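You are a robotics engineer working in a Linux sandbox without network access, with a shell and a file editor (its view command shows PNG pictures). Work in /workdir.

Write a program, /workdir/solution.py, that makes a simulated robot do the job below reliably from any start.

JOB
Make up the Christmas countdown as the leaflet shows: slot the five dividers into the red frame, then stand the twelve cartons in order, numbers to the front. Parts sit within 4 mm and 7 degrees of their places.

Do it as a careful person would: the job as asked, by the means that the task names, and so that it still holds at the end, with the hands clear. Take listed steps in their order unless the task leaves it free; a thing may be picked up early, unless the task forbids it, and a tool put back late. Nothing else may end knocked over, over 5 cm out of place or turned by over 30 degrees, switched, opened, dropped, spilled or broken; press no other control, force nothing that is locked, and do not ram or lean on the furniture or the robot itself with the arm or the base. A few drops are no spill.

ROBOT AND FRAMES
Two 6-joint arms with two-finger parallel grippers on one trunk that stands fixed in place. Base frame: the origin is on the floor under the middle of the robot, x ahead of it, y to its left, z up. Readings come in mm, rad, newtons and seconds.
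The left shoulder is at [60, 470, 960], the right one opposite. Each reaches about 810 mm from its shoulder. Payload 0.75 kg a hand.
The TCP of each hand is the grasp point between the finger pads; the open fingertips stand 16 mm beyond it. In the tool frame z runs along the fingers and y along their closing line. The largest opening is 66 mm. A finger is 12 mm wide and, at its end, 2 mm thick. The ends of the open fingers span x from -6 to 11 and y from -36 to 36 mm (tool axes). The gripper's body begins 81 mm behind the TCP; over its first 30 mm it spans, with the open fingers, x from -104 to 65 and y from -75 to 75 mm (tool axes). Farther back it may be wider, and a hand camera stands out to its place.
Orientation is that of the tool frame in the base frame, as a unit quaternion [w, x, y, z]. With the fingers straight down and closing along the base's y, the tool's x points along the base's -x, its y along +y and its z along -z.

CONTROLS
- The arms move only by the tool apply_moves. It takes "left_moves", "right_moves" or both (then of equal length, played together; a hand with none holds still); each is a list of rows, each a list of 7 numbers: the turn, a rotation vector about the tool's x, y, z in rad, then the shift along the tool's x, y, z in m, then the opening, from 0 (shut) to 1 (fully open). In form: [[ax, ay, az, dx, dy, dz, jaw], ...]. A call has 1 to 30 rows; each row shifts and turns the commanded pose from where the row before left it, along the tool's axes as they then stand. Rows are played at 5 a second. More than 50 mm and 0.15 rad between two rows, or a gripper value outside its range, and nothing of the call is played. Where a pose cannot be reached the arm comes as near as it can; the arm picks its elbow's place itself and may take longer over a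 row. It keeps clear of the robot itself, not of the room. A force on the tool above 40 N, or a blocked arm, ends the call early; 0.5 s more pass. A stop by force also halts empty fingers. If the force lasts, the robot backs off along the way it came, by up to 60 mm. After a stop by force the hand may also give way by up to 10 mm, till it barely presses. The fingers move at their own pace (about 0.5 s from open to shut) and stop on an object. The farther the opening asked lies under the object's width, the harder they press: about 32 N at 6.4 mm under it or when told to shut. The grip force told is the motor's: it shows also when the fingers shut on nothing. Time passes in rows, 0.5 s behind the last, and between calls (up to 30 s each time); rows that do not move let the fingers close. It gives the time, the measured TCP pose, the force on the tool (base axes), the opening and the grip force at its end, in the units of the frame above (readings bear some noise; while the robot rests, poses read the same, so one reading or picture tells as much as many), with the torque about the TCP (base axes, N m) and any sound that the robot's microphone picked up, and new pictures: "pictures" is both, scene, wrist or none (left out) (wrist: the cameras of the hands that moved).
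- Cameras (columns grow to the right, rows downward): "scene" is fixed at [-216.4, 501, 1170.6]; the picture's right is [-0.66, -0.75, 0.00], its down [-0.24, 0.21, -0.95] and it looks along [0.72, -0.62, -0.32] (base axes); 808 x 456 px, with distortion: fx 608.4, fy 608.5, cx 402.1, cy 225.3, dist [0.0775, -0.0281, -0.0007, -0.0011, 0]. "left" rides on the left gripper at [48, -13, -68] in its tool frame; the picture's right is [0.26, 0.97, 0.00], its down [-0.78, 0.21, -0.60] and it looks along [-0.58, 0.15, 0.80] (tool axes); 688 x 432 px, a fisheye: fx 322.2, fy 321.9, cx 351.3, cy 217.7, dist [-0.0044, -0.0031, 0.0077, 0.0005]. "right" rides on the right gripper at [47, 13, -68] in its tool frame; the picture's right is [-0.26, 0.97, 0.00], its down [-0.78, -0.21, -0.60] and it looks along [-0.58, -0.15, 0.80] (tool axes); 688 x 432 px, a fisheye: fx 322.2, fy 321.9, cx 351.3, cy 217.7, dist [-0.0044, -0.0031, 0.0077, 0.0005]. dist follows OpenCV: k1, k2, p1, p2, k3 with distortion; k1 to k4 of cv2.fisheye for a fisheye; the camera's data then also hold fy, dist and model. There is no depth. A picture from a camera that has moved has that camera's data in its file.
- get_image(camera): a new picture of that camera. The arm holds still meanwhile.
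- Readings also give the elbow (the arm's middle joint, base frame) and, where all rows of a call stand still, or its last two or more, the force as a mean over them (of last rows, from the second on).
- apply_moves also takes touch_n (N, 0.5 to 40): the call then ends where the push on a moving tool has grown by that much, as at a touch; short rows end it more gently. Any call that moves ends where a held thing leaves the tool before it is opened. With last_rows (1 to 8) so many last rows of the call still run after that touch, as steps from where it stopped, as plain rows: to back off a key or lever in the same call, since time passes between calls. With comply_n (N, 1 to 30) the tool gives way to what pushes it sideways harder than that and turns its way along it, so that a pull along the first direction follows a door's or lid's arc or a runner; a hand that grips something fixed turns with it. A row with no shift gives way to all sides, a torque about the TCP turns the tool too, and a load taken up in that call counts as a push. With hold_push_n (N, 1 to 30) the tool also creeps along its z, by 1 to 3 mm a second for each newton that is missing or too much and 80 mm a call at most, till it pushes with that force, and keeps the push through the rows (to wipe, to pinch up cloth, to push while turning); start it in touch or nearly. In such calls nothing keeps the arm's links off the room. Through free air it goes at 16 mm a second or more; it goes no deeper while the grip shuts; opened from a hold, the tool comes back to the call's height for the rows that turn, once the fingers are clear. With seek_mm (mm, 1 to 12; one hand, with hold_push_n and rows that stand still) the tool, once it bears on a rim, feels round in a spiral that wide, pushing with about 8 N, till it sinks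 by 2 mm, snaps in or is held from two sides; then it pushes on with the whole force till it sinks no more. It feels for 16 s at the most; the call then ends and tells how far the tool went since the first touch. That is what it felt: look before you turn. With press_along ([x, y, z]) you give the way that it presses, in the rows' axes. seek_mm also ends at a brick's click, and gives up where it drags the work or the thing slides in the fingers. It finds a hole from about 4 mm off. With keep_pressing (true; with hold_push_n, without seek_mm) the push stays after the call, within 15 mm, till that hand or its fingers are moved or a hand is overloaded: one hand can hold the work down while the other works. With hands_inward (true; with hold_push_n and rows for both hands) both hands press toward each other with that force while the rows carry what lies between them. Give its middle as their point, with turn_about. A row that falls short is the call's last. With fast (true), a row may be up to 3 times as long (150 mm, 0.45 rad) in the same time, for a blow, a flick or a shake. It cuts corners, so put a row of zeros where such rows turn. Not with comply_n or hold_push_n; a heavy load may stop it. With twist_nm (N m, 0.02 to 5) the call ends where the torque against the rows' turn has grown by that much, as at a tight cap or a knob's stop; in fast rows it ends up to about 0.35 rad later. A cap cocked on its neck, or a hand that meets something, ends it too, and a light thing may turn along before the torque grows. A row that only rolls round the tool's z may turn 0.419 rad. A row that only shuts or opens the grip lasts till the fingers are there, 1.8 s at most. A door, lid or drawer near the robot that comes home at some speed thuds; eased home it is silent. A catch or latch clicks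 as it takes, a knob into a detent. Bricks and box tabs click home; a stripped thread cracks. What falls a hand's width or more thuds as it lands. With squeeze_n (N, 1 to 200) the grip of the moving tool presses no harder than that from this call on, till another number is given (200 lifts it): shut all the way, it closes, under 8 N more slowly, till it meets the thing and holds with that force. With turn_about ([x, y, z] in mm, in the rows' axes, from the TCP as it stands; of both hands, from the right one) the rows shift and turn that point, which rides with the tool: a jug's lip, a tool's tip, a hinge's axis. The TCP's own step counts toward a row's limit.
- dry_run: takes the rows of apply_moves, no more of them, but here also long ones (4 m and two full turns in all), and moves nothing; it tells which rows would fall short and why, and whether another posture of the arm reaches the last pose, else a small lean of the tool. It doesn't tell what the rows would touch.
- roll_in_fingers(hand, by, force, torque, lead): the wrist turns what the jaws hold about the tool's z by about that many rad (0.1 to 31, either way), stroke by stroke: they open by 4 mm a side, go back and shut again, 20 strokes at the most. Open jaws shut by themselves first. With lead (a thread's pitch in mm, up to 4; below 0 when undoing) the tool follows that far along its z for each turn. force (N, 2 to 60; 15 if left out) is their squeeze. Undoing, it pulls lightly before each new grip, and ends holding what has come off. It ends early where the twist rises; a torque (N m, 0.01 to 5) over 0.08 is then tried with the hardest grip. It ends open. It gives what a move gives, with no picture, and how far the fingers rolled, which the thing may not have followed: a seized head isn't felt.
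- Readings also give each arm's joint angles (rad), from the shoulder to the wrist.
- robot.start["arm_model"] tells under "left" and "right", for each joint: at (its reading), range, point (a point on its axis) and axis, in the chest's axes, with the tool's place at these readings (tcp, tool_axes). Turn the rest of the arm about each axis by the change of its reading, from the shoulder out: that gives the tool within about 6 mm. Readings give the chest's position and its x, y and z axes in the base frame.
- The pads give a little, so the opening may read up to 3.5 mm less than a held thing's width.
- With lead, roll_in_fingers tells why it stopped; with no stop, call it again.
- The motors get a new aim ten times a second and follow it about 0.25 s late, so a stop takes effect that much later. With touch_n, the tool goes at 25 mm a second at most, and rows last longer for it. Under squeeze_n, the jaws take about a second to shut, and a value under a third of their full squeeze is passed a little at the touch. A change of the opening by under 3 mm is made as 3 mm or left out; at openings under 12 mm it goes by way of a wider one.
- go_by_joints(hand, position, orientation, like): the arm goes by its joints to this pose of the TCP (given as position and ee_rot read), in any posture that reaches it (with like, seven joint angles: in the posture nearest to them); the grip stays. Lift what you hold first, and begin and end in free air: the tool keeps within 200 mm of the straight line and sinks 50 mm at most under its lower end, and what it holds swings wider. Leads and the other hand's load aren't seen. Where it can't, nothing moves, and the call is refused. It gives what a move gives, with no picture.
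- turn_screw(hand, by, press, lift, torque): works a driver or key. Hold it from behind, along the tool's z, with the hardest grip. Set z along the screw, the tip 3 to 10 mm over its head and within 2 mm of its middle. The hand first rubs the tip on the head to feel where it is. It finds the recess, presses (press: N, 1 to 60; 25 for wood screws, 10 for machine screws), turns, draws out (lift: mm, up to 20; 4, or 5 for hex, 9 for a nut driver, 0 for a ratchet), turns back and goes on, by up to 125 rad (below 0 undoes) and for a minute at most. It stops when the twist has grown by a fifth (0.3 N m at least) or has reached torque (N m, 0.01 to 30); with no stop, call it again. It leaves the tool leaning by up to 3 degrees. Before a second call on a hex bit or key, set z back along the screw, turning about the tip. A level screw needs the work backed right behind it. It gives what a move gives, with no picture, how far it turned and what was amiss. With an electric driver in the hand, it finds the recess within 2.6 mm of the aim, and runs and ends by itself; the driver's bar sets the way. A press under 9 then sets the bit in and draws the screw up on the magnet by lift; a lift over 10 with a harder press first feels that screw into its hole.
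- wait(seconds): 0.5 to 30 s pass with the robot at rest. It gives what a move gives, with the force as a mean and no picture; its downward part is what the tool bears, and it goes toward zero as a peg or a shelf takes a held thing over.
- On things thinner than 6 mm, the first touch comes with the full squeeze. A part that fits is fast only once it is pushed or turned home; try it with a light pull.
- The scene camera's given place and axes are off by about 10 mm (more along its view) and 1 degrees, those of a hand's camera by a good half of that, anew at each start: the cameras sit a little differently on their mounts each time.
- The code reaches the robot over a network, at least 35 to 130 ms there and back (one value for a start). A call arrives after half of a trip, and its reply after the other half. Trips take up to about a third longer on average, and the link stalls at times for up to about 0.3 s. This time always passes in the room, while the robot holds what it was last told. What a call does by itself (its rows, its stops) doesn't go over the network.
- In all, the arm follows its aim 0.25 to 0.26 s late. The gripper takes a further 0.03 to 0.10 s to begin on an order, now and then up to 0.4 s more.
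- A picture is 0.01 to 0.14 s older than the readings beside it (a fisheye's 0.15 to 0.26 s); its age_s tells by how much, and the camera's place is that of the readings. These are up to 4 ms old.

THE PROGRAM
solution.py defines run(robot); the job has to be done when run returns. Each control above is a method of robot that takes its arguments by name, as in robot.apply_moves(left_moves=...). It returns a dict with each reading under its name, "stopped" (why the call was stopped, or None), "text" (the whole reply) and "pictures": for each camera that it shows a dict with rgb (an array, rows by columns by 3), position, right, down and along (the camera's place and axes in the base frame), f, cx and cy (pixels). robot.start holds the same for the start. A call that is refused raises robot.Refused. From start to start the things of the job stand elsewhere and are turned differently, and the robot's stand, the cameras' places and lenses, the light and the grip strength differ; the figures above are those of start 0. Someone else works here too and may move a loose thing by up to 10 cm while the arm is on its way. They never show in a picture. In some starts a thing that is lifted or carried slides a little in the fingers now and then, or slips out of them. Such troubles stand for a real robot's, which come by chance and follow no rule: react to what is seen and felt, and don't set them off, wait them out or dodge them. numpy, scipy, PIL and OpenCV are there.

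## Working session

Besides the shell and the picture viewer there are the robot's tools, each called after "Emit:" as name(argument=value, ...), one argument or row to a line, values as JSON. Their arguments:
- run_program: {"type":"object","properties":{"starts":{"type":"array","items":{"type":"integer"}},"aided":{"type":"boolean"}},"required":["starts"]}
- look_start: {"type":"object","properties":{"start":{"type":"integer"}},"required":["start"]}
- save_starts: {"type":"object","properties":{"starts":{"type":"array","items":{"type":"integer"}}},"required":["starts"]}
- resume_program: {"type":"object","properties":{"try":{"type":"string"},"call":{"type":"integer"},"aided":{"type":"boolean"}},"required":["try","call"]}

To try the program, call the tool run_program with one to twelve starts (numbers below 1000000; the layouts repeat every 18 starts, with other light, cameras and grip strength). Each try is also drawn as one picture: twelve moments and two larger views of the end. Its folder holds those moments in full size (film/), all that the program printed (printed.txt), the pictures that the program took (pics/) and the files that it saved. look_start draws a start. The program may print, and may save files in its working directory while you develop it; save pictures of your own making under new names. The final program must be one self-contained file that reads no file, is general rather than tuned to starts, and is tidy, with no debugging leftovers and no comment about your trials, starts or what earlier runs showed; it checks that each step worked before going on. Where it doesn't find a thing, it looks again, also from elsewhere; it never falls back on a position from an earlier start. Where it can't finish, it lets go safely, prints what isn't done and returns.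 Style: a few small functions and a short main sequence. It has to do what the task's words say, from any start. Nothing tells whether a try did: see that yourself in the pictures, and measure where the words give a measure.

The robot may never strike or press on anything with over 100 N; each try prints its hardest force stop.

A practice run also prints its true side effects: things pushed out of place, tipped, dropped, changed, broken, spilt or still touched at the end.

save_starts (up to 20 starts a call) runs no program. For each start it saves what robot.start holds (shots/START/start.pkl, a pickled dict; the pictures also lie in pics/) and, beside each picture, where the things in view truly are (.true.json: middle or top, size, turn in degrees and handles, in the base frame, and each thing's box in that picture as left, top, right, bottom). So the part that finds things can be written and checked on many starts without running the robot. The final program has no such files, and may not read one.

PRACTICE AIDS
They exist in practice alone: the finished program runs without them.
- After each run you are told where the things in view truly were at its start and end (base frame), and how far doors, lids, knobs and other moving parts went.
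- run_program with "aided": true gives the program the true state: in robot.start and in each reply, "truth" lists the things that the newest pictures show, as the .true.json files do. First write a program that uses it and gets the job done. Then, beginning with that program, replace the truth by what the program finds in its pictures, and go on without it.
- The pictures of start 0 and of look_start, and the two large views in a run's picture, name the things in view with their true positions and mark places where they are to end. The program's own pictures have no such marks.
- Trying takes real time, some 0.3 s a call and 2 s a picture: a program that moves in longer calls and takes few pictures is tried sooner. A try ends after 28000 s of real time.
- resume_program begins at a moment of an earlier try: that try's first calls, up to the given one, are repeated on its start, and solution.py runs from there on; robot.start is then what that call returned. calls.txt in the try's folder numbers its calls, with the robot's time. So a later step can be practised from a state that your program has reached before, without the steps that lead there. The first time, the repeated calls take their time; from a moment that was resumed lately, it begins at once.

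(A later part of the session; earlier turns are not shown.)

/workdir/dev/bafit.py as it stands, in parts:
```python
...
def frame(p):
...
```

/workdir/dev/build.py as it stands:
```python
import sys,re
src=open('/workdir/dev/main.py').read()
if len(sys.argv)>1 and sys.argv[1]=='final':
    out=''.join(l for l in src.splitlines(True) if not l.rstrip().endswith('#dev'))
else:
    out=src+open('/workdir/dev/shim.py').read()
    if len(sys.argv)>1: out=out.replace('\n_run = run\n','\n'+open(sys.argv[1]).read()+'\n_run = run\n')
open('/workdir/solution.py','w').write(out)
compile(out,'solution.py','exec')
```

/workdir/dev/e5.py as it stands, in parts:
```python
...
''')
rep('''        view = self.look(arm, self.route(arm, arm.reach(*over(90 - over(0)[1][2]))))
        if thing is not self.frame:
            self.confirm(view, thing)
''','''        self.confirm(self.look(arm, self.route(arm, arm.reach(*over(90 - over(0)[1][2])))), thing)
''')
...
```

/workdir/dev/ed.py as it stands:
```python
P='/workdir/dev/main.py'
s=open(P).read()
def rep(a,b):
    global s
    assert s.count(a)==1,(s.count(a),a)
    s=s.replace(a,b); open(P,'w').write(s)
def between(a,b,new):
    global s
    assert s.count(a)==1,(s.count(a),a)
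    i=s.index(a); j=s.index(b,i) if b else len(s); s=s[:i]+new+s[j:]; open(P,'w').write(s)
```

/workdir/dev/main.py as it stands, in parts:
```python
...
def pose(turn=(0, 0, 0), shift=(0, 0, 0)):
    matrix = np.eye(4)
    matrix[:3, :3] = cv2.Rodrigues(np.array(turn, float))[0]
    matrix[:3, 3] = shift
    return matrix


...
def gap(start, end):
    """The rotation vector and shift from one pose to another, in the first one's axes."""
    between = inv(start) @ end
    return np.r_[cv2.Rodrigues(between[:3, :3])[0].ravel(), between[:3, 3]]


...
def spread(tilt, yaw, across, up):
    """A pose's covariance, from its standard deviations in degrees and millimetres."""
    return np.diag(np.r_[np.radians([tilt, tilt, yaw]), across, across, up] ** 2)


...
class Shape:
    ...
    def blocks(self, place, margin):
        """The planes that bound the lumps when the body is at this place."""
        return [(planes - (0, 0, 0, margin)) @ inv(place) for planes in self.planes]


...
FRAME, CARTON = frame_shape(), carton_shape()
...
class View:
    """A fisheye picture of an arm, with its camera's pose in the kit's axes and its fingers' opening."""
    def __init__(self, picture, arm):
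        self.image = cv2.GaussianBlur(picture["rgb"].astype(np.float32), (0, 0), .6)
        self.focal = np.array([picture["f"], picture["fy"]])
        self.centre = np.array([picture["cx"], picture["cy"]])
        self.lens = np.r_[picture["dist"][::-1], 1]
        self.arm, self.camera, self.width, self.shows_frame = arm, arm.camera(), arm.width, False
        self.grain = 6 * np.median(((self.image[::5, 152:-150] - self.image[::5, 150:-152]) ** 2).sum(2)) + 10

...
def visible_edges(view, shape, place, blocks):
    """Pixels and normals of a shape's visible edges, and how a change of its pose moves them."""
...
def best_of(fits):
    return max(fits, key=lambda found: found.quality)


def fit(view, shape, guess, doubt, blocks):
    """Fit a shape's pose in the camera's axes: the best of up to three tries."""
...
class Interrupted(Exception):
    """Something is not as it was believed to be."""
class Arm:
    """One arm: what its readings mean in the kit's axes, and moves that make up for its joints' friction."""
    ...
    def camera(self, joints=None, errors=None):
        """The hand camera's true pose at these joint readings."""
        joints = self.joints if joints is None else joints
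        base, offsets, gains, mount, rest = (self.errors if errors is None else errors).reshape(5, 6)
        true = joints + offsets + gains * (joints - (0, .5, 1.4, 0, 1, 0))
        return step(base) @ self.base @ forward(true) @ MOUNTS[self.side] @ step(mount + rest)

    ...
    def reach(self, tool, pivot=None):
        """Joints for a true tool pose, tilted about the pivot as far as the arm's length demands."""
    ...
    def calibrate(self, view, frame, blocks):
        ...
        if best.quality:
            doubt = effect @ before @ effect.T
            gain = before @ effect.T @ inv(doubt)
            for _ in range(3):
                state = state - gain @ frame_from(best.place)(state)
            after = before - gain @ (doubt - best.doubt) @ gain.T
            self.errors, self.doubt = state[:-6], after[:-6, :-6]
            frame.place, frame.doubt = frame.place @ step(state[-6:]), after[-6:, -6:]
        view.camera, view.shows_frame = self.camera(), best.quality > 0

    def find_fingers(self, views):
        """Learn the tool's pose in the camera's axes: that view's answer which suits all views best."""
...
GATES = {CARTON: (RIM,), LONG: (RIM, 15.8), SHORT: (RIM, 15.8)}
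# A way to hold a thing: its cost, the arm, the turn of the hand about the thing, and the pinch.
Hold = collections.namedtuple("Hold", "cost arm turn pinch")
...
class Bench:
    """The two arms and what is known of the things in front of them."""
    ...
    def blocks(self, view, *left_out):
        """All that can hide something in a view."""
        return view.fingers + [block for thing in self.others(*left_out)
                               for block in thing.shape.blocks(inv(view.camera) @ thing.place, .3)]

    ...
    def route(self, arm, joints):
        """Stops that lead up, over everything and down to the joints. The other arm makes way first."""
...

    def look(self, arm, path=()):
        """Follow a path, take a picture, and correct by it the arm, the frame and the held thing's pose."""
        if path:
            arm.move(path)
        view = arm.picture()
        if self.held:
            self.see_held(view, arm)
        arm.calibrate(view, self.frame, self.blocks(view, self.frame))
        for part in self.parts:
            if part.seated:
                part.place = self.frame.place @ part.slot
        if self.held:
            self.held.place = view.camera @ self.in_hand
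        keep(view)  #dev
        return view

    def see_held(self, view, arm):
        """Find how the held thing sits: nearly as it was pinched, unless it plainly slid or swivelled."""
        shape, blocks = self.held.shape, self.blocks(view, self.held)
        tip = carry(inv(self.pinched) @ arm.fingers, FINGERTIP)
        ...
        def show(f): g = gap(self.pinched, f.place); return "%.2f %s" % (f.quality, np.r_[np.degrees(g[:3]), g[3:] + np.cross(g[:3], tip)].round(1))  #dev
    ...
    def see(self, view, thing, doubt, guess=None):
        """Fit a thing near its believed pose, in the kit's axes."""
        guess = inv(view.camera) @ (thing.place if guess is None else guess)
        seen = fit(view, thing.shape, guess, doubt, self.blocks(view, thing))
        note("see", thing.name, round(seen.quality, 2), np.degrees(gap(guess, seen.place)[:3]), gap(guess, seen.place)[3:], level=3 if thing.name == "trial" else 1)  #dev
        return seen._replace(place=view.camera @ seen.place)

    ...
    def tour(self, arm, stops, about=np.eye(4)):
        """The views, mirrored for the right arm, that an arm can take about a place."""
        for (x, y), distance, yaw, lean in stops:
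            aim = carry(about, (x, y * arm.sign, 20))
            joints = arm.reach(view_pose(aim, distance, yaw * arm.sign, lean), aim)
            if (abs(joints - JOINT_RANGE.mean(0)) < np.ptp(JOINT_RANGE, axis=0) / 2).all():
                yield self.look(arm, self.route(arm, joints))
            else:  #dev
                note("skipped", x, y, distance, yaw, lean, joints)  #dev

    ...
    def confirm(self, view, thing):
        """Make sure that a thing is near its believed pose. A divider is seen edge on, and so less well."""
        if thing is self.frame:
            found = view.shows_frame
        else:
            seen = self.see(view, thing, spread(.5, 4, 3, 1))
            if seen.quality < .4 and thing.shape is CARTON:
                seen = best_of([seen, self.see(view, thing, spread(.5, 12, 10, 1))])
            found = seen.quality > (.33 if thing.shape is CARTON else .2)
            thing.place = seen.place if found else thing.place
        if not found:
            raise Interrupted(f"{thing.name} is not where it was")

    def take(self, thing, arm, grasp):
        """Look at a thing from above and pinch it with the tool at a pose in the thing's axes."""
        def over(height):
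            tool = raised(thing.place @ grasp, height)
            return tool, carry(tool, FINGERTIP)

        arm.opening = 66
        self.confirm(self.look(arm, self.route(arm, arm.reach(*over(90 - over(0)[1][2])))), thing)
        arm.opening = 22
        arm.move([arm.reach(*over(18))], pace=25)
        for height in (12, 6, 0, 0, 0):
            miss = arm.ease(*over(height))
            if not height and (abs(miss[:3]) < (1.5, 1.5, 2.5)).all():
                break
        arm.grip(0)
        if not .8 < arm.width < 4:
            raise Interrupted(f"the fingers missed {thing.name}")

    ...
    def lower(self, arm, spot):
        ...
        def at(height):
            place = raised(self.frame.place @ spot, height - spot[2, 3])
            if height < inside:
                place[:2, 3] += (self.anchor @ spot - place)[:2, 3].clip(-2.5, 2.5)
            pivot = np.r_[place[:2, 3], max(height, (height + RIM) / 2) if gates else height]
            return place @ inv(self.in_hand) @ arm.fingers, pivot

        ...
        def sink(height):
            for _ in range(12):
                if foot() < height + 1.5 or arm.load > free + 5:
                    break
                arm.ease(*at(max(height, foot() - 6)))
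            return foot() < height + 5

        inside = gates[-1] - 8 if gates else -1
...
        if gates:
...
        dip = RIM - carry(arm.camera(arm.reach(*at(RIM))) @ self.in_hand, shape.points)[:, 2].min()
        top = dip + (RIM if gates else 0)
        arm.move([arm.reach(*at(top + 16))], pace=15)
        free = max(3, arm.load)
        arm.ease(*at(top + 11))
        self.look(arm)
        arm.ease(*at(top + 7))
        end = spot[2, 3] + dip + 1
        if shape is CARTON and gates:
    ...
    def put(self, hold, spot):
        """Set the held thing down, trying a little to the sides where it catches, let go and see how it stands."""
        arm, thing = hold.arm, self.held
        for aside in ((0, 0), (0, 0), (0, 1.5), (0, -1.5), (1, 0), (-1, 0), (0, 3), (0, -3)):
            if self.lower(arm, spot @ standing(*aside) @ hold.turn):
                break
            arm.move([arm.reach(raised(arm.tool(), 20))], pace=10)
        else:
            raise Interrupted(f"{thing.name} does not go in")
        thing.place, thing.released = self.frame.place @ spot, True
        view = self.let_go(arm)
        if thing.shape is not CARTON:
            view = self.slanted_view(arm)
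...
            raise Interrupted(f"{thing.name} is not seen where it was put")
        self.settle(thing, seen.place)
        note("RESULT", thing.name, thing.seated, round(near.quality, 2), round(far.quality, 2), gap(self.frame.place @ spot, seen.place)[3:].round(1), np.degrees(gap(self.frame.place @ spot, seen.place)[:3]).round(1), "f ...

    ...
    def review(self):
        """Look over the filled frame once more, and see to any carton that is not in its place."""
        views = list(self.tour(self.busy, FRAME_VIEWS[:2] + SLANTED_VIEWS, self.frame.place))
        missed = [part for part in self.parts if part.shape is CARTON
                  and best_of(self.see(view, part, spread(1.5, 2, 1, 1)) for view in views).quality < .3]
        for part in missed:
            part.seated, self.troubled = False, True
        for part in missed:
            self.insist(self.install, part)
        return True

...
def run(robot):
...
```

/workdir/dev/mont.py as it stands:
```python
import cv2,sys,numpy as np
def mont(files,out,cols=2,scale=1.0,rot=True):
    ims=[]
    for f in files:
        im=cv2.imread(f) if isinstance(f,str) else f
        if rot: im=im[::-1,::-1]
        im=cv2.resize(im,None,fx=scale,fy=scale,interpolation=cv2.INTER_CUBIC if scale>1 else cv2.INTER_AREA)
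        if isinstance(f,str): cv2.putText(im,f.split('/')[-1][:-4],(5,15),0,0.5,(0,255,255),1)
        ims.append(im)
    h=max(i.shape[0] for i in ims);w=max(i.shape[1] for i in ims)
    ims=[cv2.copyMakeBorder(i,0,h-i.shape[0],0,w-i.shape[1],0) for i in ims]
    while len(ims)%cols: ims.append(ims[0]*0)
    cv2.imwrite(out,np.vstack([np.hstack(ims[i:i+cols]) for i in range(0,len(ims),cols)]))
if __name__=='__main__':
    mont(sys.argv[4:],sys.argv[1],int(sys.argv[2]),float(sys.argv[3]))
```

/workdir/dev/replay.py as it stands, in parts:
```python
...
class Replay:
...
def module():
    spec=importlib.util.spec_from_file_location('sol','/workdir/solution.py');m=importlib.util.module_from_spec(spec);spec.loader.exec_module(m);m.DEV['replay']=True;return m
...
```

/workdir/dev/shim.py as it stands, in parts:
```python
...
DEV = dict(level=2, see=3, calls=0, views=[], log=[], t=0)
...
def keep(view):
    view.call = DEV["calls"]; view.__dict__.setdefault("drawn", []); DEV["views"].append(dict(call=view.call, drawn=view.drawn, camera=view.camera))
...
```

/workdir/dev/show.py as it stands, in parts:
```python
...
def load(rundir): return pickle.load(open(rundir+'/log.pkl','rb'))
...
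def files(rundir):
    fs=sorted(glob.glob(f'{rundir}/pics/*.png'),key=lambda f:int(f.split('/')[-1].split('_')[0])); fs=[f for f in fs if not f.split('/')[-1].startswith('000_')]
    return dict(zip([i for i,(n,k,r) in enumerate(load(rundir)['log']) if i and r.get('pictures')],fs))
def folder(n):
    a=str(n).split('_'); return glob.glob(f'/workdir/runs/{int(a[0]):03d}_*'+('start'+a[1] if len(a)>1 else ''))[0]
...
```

View /workdir/dev/a.png

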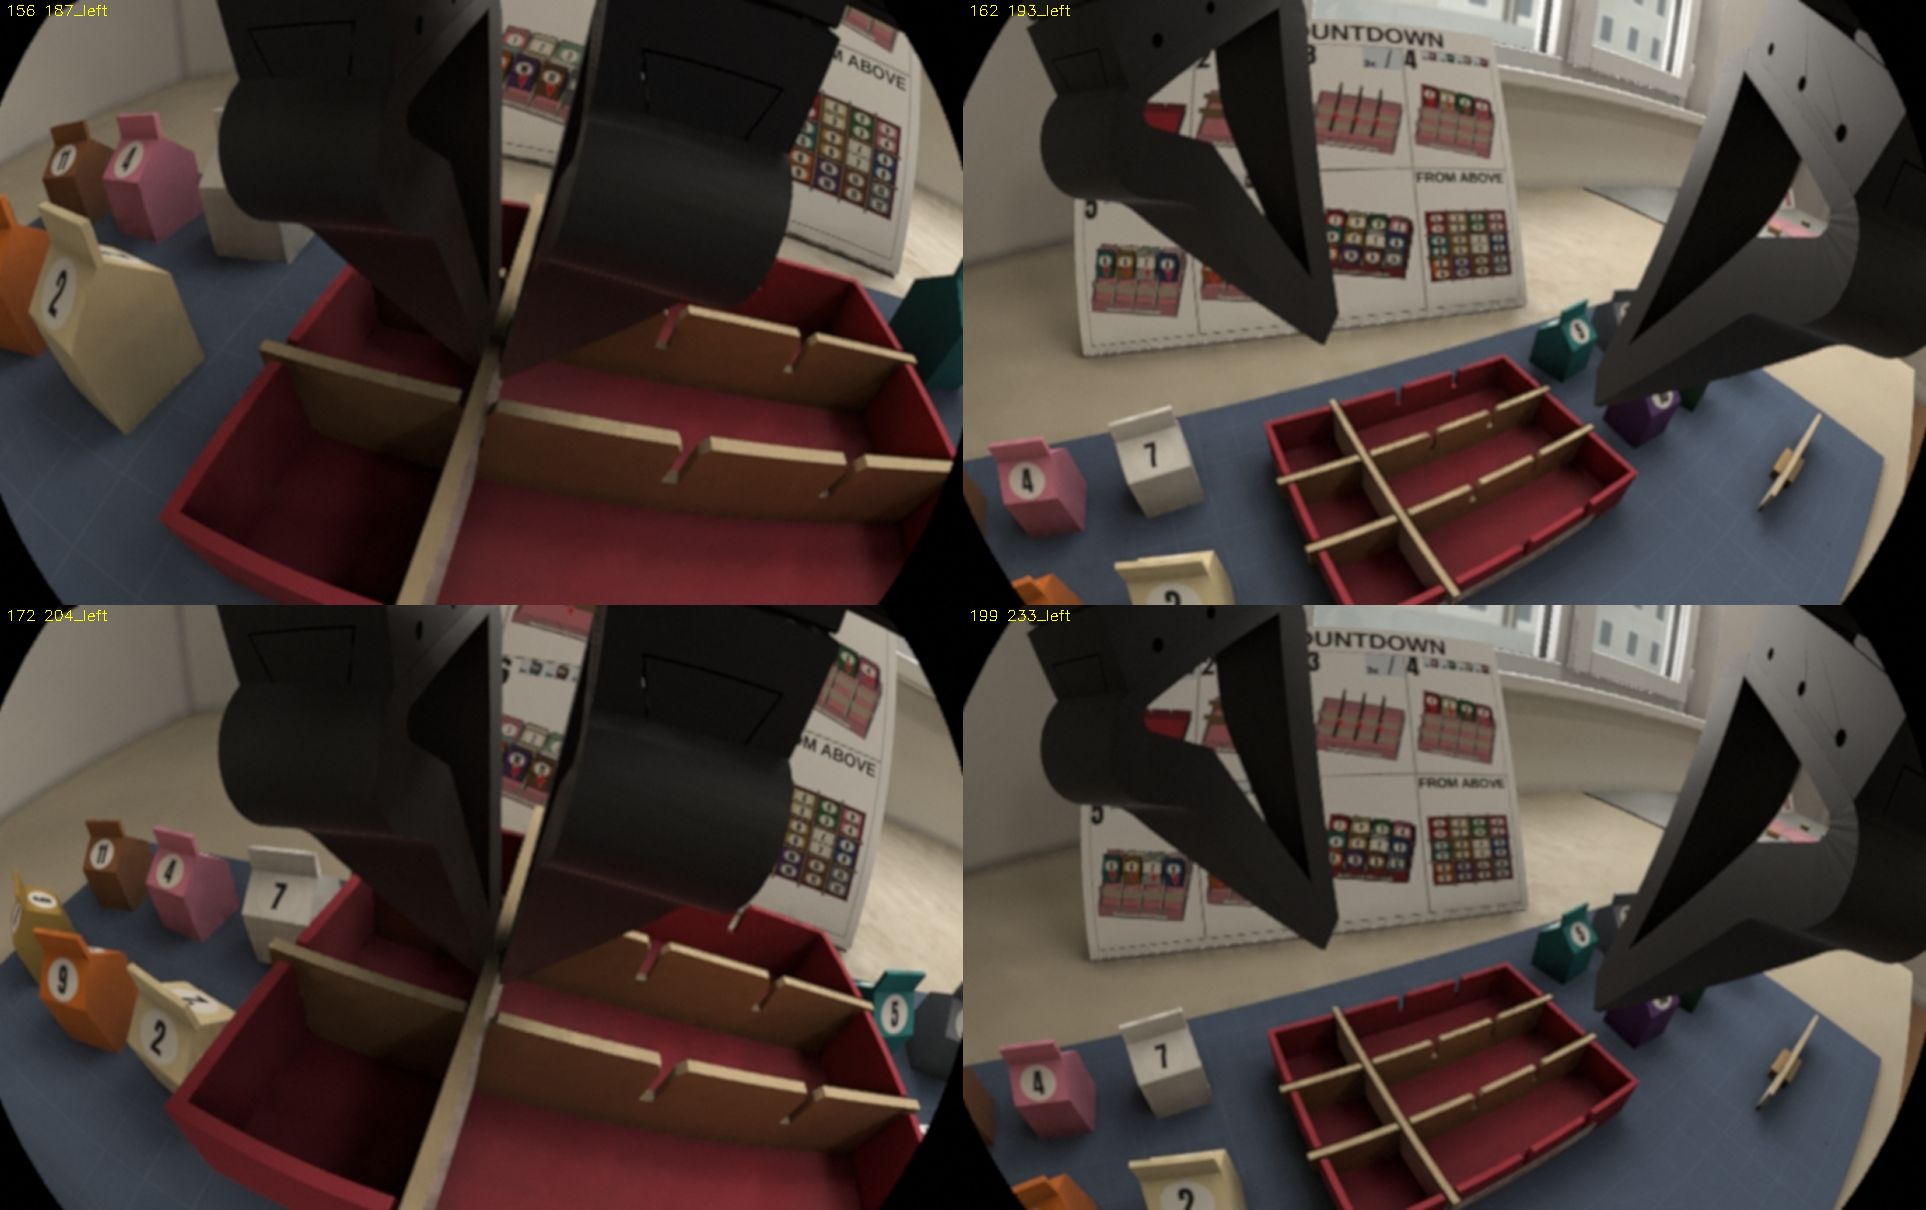

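```bash
cd /workdir/dev; for s in "long" "short" "carton"; do echo $s; grep -h "RESULT $s" ../runs/020_*/notes.txt | sed -E 's/.*(True|False) //' | awk '{printf "%s/%s ", $1,$2}' | sed 's/0\././g'; echo; done; for r in 17 102 103 110 111 116; do tail -60 ../runs/020_start$r/notes.txt | grep "see carton" | awk '{if($7>m[$5])m[$5]=$7} END{for(k=1;k<=12;k++)printf "%s ",m[k]; print ""}'; done
```

```text
long
.43/.39 .42/.41 .43/.45 .46/.44 .48/.49 .49/.48 .54/.51 .45/.39 .36/.37 .39/.41 .61/.6 .57/.57 .38/.38 .39/.41 .59/.58 .58/.55 .51/.48 .54/.51 .49/.49 .55/.56 .38/.41 .42/.39 .32/.35 .34/.36 
short
.41/.41 .48/.53 .34/.35 .53/.5 .56/.6 .46/.42 .47/.49 .4/.47 .43/.38 .47/.36 .51/.1 .51/.49 .42/.31 .31/.49 .39/.46 .43/.42 .43/.4 .42/.31 .47/.45 .4/.47 .53/.53 .4/.42 .48/.41 .51/.37 .38/.39 .54/.45 .52/.53 .45/.5 .54/.46 .52/.56 .4/.44 .6/.5 .56/.56 .49/.43 .44/.42 .47/.49 .43/.34 .38/.42 .37/.37 .32/.38 
carton
.65/.62 .55/.56 .6/.59 .37/.37 .59/.59 .52/.52 .57/.58 .6/.6 .48/.49 .61/.62 .52/.53 .52/.56 .57/.56 .51/.51 .56/.27 .53/.53 .61/.61 .58/.58 .55/.54 .51/.51 .38/.44 .61/.61 .53/.54 .56/.55 .5/.34 .5/.49 .57/.57 .6/.61 .5/.52 .59/.59 .4/.4 .62/.62 .52/.52 .6/.6 .54/.54 .54/.57 .4/.39 .49/.49 .52/.54 .58/.27 .45/.48 .71/.71 .59/.6 .56/.56 .55/.55 .54/.54 .51/.5 .65/.65 .49/.49 .54/.56 .56/.56 .6/.6 .63/.63 .62/.6 .58/.57 .64/.63 .61/.61 .58/.58 .64/.63 .44/.42 .67/.67 .62/.6 .6/.6 .51/.51 .44/.44 .58/.59 .58/.54 .69/.7 .58/.57 .41/.43 .58/.58 .55/.54 .55/.55 .62/.63 .49/.49 .52/.51 .58/.58 .64/.62 .54/.53 .58/.59 .38/.39 .57/.57 .52/.53 .59/.6 .51/.51 .54/.57 .52/.23 .44/.46 .59/.59 .43/.45 .52/.52 .57/.55 .58/.57 .5/.52 .56/.57 .64/.64 .44/.44 
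0.45 0.43 0.42 0.55 0.44 0.47 0.53 0.52 0.56 0.54 0.63 0.57 
0.44 0.38 0.38 0.49 0.45 0.51 0.46 0.49 0.59 0.49 0.49 0.53 
0.5 0.45 0.4 0.54 0.52 0.52 0.55 0.53 0.58 0.53 0.53 0.58 
0.46 0.42 0.36 0.48 0.5 0.48 0.44 0.5 0.49 0.52 0.51 0.56 
0.46 0.48 0.49 0.6 0.55 0.52 0.58 0.53 0.63 0.52 0.63 0.58 
0.49 0.48 0.46 0.5 0.54 0.52 0.56 0.51 0.62 0.56 0.54 0.6 
```

```bash
cd /workdir/dev; cat > t44.py <<'E'
import replay,show,sys,pickle,numpy as np,t30,glob
from multiprocessing import Pool
def job(n):
    m=t30.own(n); m.DEV['level']=0; r=replay.Replay(n,True); r.mod=m; out=[]; see=m.Bench.see; last=[0]; cal=m.Arm.calibrate; fr=[]
    def s(self,view,thing,doubt,guess=None):
        if thing.name!='trial' and last[0]!=m.DEV['calls']:
            last[0]=m.DEV['calls']
            out.append(dict(run=n,call=last[0],name=thing.name,kind='pick' if guess is None else 'put',guess=thing.place if guess is None else guess,blocks=self.blocks(view,thing),camera=view.camera,fingers=view.arm.fingers,width=view.width))
        return see(self,view,thing,doubt,guess)
    def c(self,view,frame,blocks):
        cal(self,view,frame,blocks); p=np.linalg.inv(view.camera)@frame.place
        fr.append((n,m.DEV['calls'],len(m.visible_edges(view,frame.shape,p,blocks)[0]),view.shows_frame,m.DEV['old'][0] if 'old' in m.DEV else 0,self.width))
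    m.Bench.see=s; m.Arm.calibrate=c; m.run(r); return out,fr
with Pool(2) as p: R=p.map(job,['20_'+d.split('start')[1] for d in glob.glob('/workdir/runs/020_*')],1)
pickle.dump((sum((r[0] for r in R),[]),sum((r[1] for r in R),[])),open('sees.pkl','wb'))
E
sed -i "s/def folder(n):\n.*//" show.py; OMP_NUM_THREADS=1 timeout 575 python t44.py > /dev/null; python - <<'E'
import pickle,numpy as np
S,F=pickle.load(open('/workdir/dev/sees.pkl','rb'))
a=np.array([(f[2],f[3],f[5]) for f in F],float)
for lo,hi in((0,20),(20,50),(50,100),(100,150),(150,250),(250,400),(400,9999)):
    s=a[(a[:,0]>=lo)&(a[:,0]<hi)]; print(lo,hi,len(s),'missed',int((s[:,1]==0).sum()),'held',int((s[:,2]<5).sum()))
print([(f[0],f[1],f[2],round(float(f[4]),2)) for f in F if f[2]>=20 and not f[3]])
E
```

```text
0 20 83 missed 83 held 43
20 50 6 missed 2 held 2
50 100 13 missed 0 held 10
100 150 14 missed 1 held 10
150 250 44 missed 0 held 33
250 400 121 missed 0 held 90
400 9999 1168 missed 2 held 413
[('20_110', 286, 20, 0.0), ('20_7', 332, 141, 0.36), ('20_105', 37, 26, 0.28), ('20_106', 172, 1006, 0.06), ('20_106', 209, 990, 0.25)]
```

```bash
cd /workdir/dev; ls -la sees.pkl main.py ../solution.py; head -c 900 show.py | tail -c 400; grep -h "pinched" ../runs/0{18,19,20}_*/notes.txt | awk '{print $4}' | sort -n | uniq -c | tr '\n' ';'; cat > t45.py <<'E'
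import replay,show,sys,pickle,numpy as np,cv2,collections,types
m=replay.module(); m.DEV['level']=0; rng=np.random.default_rng(0)
S,_=pickle.load(open('sees.pkl','rb')); R=collections.defaultdict(list)
def view(o):
    d=show.folder(o['run']); r=show.load(d)['log'][o['call']][2]; side=list(r['pictures'])[0]
    arm=types.SimpleNamespace(camera=lambda:o['camera'],width=o['width'],fingers=o['fingers'])
    return m.View(dict(r['pictures'][side],rgb=cv2.imread(show.files(d)[o['call']])[:,:,::-1]),arm)
def sd(*a): return np.diag(np.r_[np.radians(a[:3]),a[3:]]**2)
if __name__=='__main__':
  for o in S:
    if o['kind']!='put' or 'carton' in o['name']: continue
    v=view(o); shape=m.LONG if 'long' in o['name'] else m.SHORT; g=m.inv(o['camera'])@o['guess']
    for tag,off in(('true',m.pose()),('rim',m.inv(m.pose((rng.choice([-1,1])*.085,0,0),(0,0,6.5)))),('high13',m.pose(shift=(0,0,-13))),('high4',m.pose(shift=(0,0,-4)))):
        h=g@off; n,f=(m.fit(v,shape,h,d,o['blocks']) for d in(sd(.4,1.5,.3,.6,.7,.7),sd(4,1.5,.5,.6,1,7)))
        R[tag].append((n.quality,f.quality,f.quality-n.quality,m.gap(h,n.place)[5],m.gap(h,f.place)[5]))
  for k in R:
    a=np.array(R[k]); print(k,len(a))
    for i,t in enumerate(('near','far','far-near','z near','z far')): print('   ',t,np.percentile(a[:,i],[0,10,50,90,100]))
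E
OMP_NUM_THREADS=1 python t45.py
```

```text
-rw-r--r-- 1 agent agent   64765 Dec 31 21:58 ../solution.py
-rw-r--r-- 1 agent agent   62634 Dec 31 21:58 main.py
-rw-r--r-- 1 agent agent 4777443 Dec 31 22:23 sees.pkl
); return glob.glob(f'/workdir/runs/{int(a[0]):03d}_*'+('start'+a[1] if len(a)>1 else ''))[0]
def overlay(rundir,v,s=1.0,draw=True):
    f=files(rundir)[v['call']]
    im=cv2.resize(cv2.imread(f),None,fx=s,fy=s,interpolation=cv2.INTER_CUBIC)
    for px,met in (v.get('drawn',[]) if draw else []):
        for u,m in zip(px,met): cv2.circle(im,(int(round(((u[0]+.5)*s-.5)*8)),int(round(((u[1]+.5)*s-.5     57 1.7;    143 1.8;     82 1.9;     44 2.0;      5 2.1;      1 2.2;      1 2.5;      1 3.1;      1 3.9;true 64
    near [0.31 0.35 0.43 0.54 0.63]
    far [0.31 0.37 0.47 0.56 0.63]
    far-near [-0.03 -0.02  0.01  0.07  0.13]
    z near [-0.15  0.05  0.15  0.3   0.45]
    z far [-0.53 -0.07  0.25  0.8   1.31]
rim 64
    near [0.08 0.12 0.16 0.23 0.29]
    far [0.25 0.33 0.46 0.56 0.62]
    far-near [0.09 0.19 0.28 0.39 0.44]
    z near [-0.22  0.04  0.37  0.75  1.5 ]
    z far [5.9  6.09 6.64 7.21 8.98]
high13 64
    near [0.02 0.04 0.13 0.17 0.26]
    far [0.2  0.25 0.4  0.52 0.61]
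    far-near [0.12 0.16 0.27 0.39 0.45]
    z near [-0.27 -0.18  0.07  0.86  1.1 ]
    z far [12.28 12.56 13.17 14.62 19.4 ]
high4 64
    near [0.15 0.17 0.28 0.35 0.39]
    far [0.3  0.37 0.46 0.56 0.61]
    far-near [-0.02  0.09  0.19  0.28  0.34]
    z near [-0.79 -0.5   0.29  0.7   1.14]
    z far [3.42 3.65 4.21 4.73 5.87]
```

```bash
cd /workdir/dev; cat > e7.py <<'E'
from ed import *
rep('''        self.arm, self.camera, self.width, self.shows_frame = arm, arm.camera(), arm.width, False
''','''        self.arm, self.camera, self.width = arm, arm.camera(), arm.width
        self.shows_frame = self.misses_frame = False
''')
rep('''        view.camera, view.shows_frame = self.camera(), best.quality > 0
''','''        view.camera, view.shows_frame = self.camera(), best.quality > 0
        view.misses_frame = not view.shows_frame and len(visible_edges(view, frame.shape, guess, blocks)[0]) > 200
''')
rep('''    def look(self, arm, path=()):''','''    def look(self, arm, path=(), searching=False):''')
rep('''        keep(view)  #dev
        return view

    def see_held''','''        keep(view)  #dev
        if view.misses_frame and not searching:
            raise Interrupted("the frame is not where it was")
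        return view

    def see_held''')
rep('''                yield self.look(arm, self.route(arm, joints))''','''                yield self.look(arm, self.route(arm, joints), searching=True)''')
between('''        if thing is self.frame:
            found = view.shows_frame''','    def take(self','''        seen = self.see(view, thing, spread(.5, 4, 3, 1))
        if seen.quality < .4 and thing.shape is CARTON:
            seen = best_of([seen, self.see(view, thing, spread(.5, 12, 10, 1))])
        if seen.quality < (.33 if thing.shape is CARTON else .2):
            raise Interrupted(f"{thing.name} is not where it was")
        thing.place = seen.place

''')
rep('''        self.confirm(self.look(arm, self.route(arm, arm.reach(*over(90 - over(0)[1][2])))), thing)
''','''        view = self.look(arm, self.route(arm, arm.reach(*over(90 - over(0)[1][2]))))
        if thing is not self.frame:
            self.confirm(view, thing)
''')
rep('''        view = self.look(arm, self.route(arm, arm.reach(*at(75))))
        if gates:
            self.confirm(view, self.frame)
''','''        self.look(arm, self.route(arm, arm.reach(*at(75))))
''')
rep('''        if not .8 < arm.width < 4:
            raise''','''        if not .8 < arm.width < 2.9:
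            raise''')
rep('''        near, far = (self.see(view, thing, doubt, self.frame.place @ spot) for doubt in (spread(1.5, 2, 1, 1), spread(8, 5, 4, 10)))
        seen = far if far.quality > near.quality + .06 else near
        if seen.quality < .3:
''','''        near, far = (self.see(view, thing, doubt, self.frame.place @ spot) for doubt in PLAY[thing.shape is CARTON])
        seen = far if far.quality > near.quality + .06 else near
        if seen.quality < .23:
''')
rep('''# A way to hold a thing''','''# How far a divider and a carton may stray from where they are put: if they sit well, and if they catch.
PLAY = [(np.diag([.007, .026, .005, .6, .7, .7]) ** 2, np.diag([.07, .026, .009, .6, 1, 7]) ** 2),
        (spread(1.5, 2, 1, 1), spread(8, 5, 4, 10))]
# A way to hold a thing''')
rep('''for view in views).quality < .3]''','''for view in views).quality < .25]''')
E
python e7.py; python build.py
```

```text
(no output)
```

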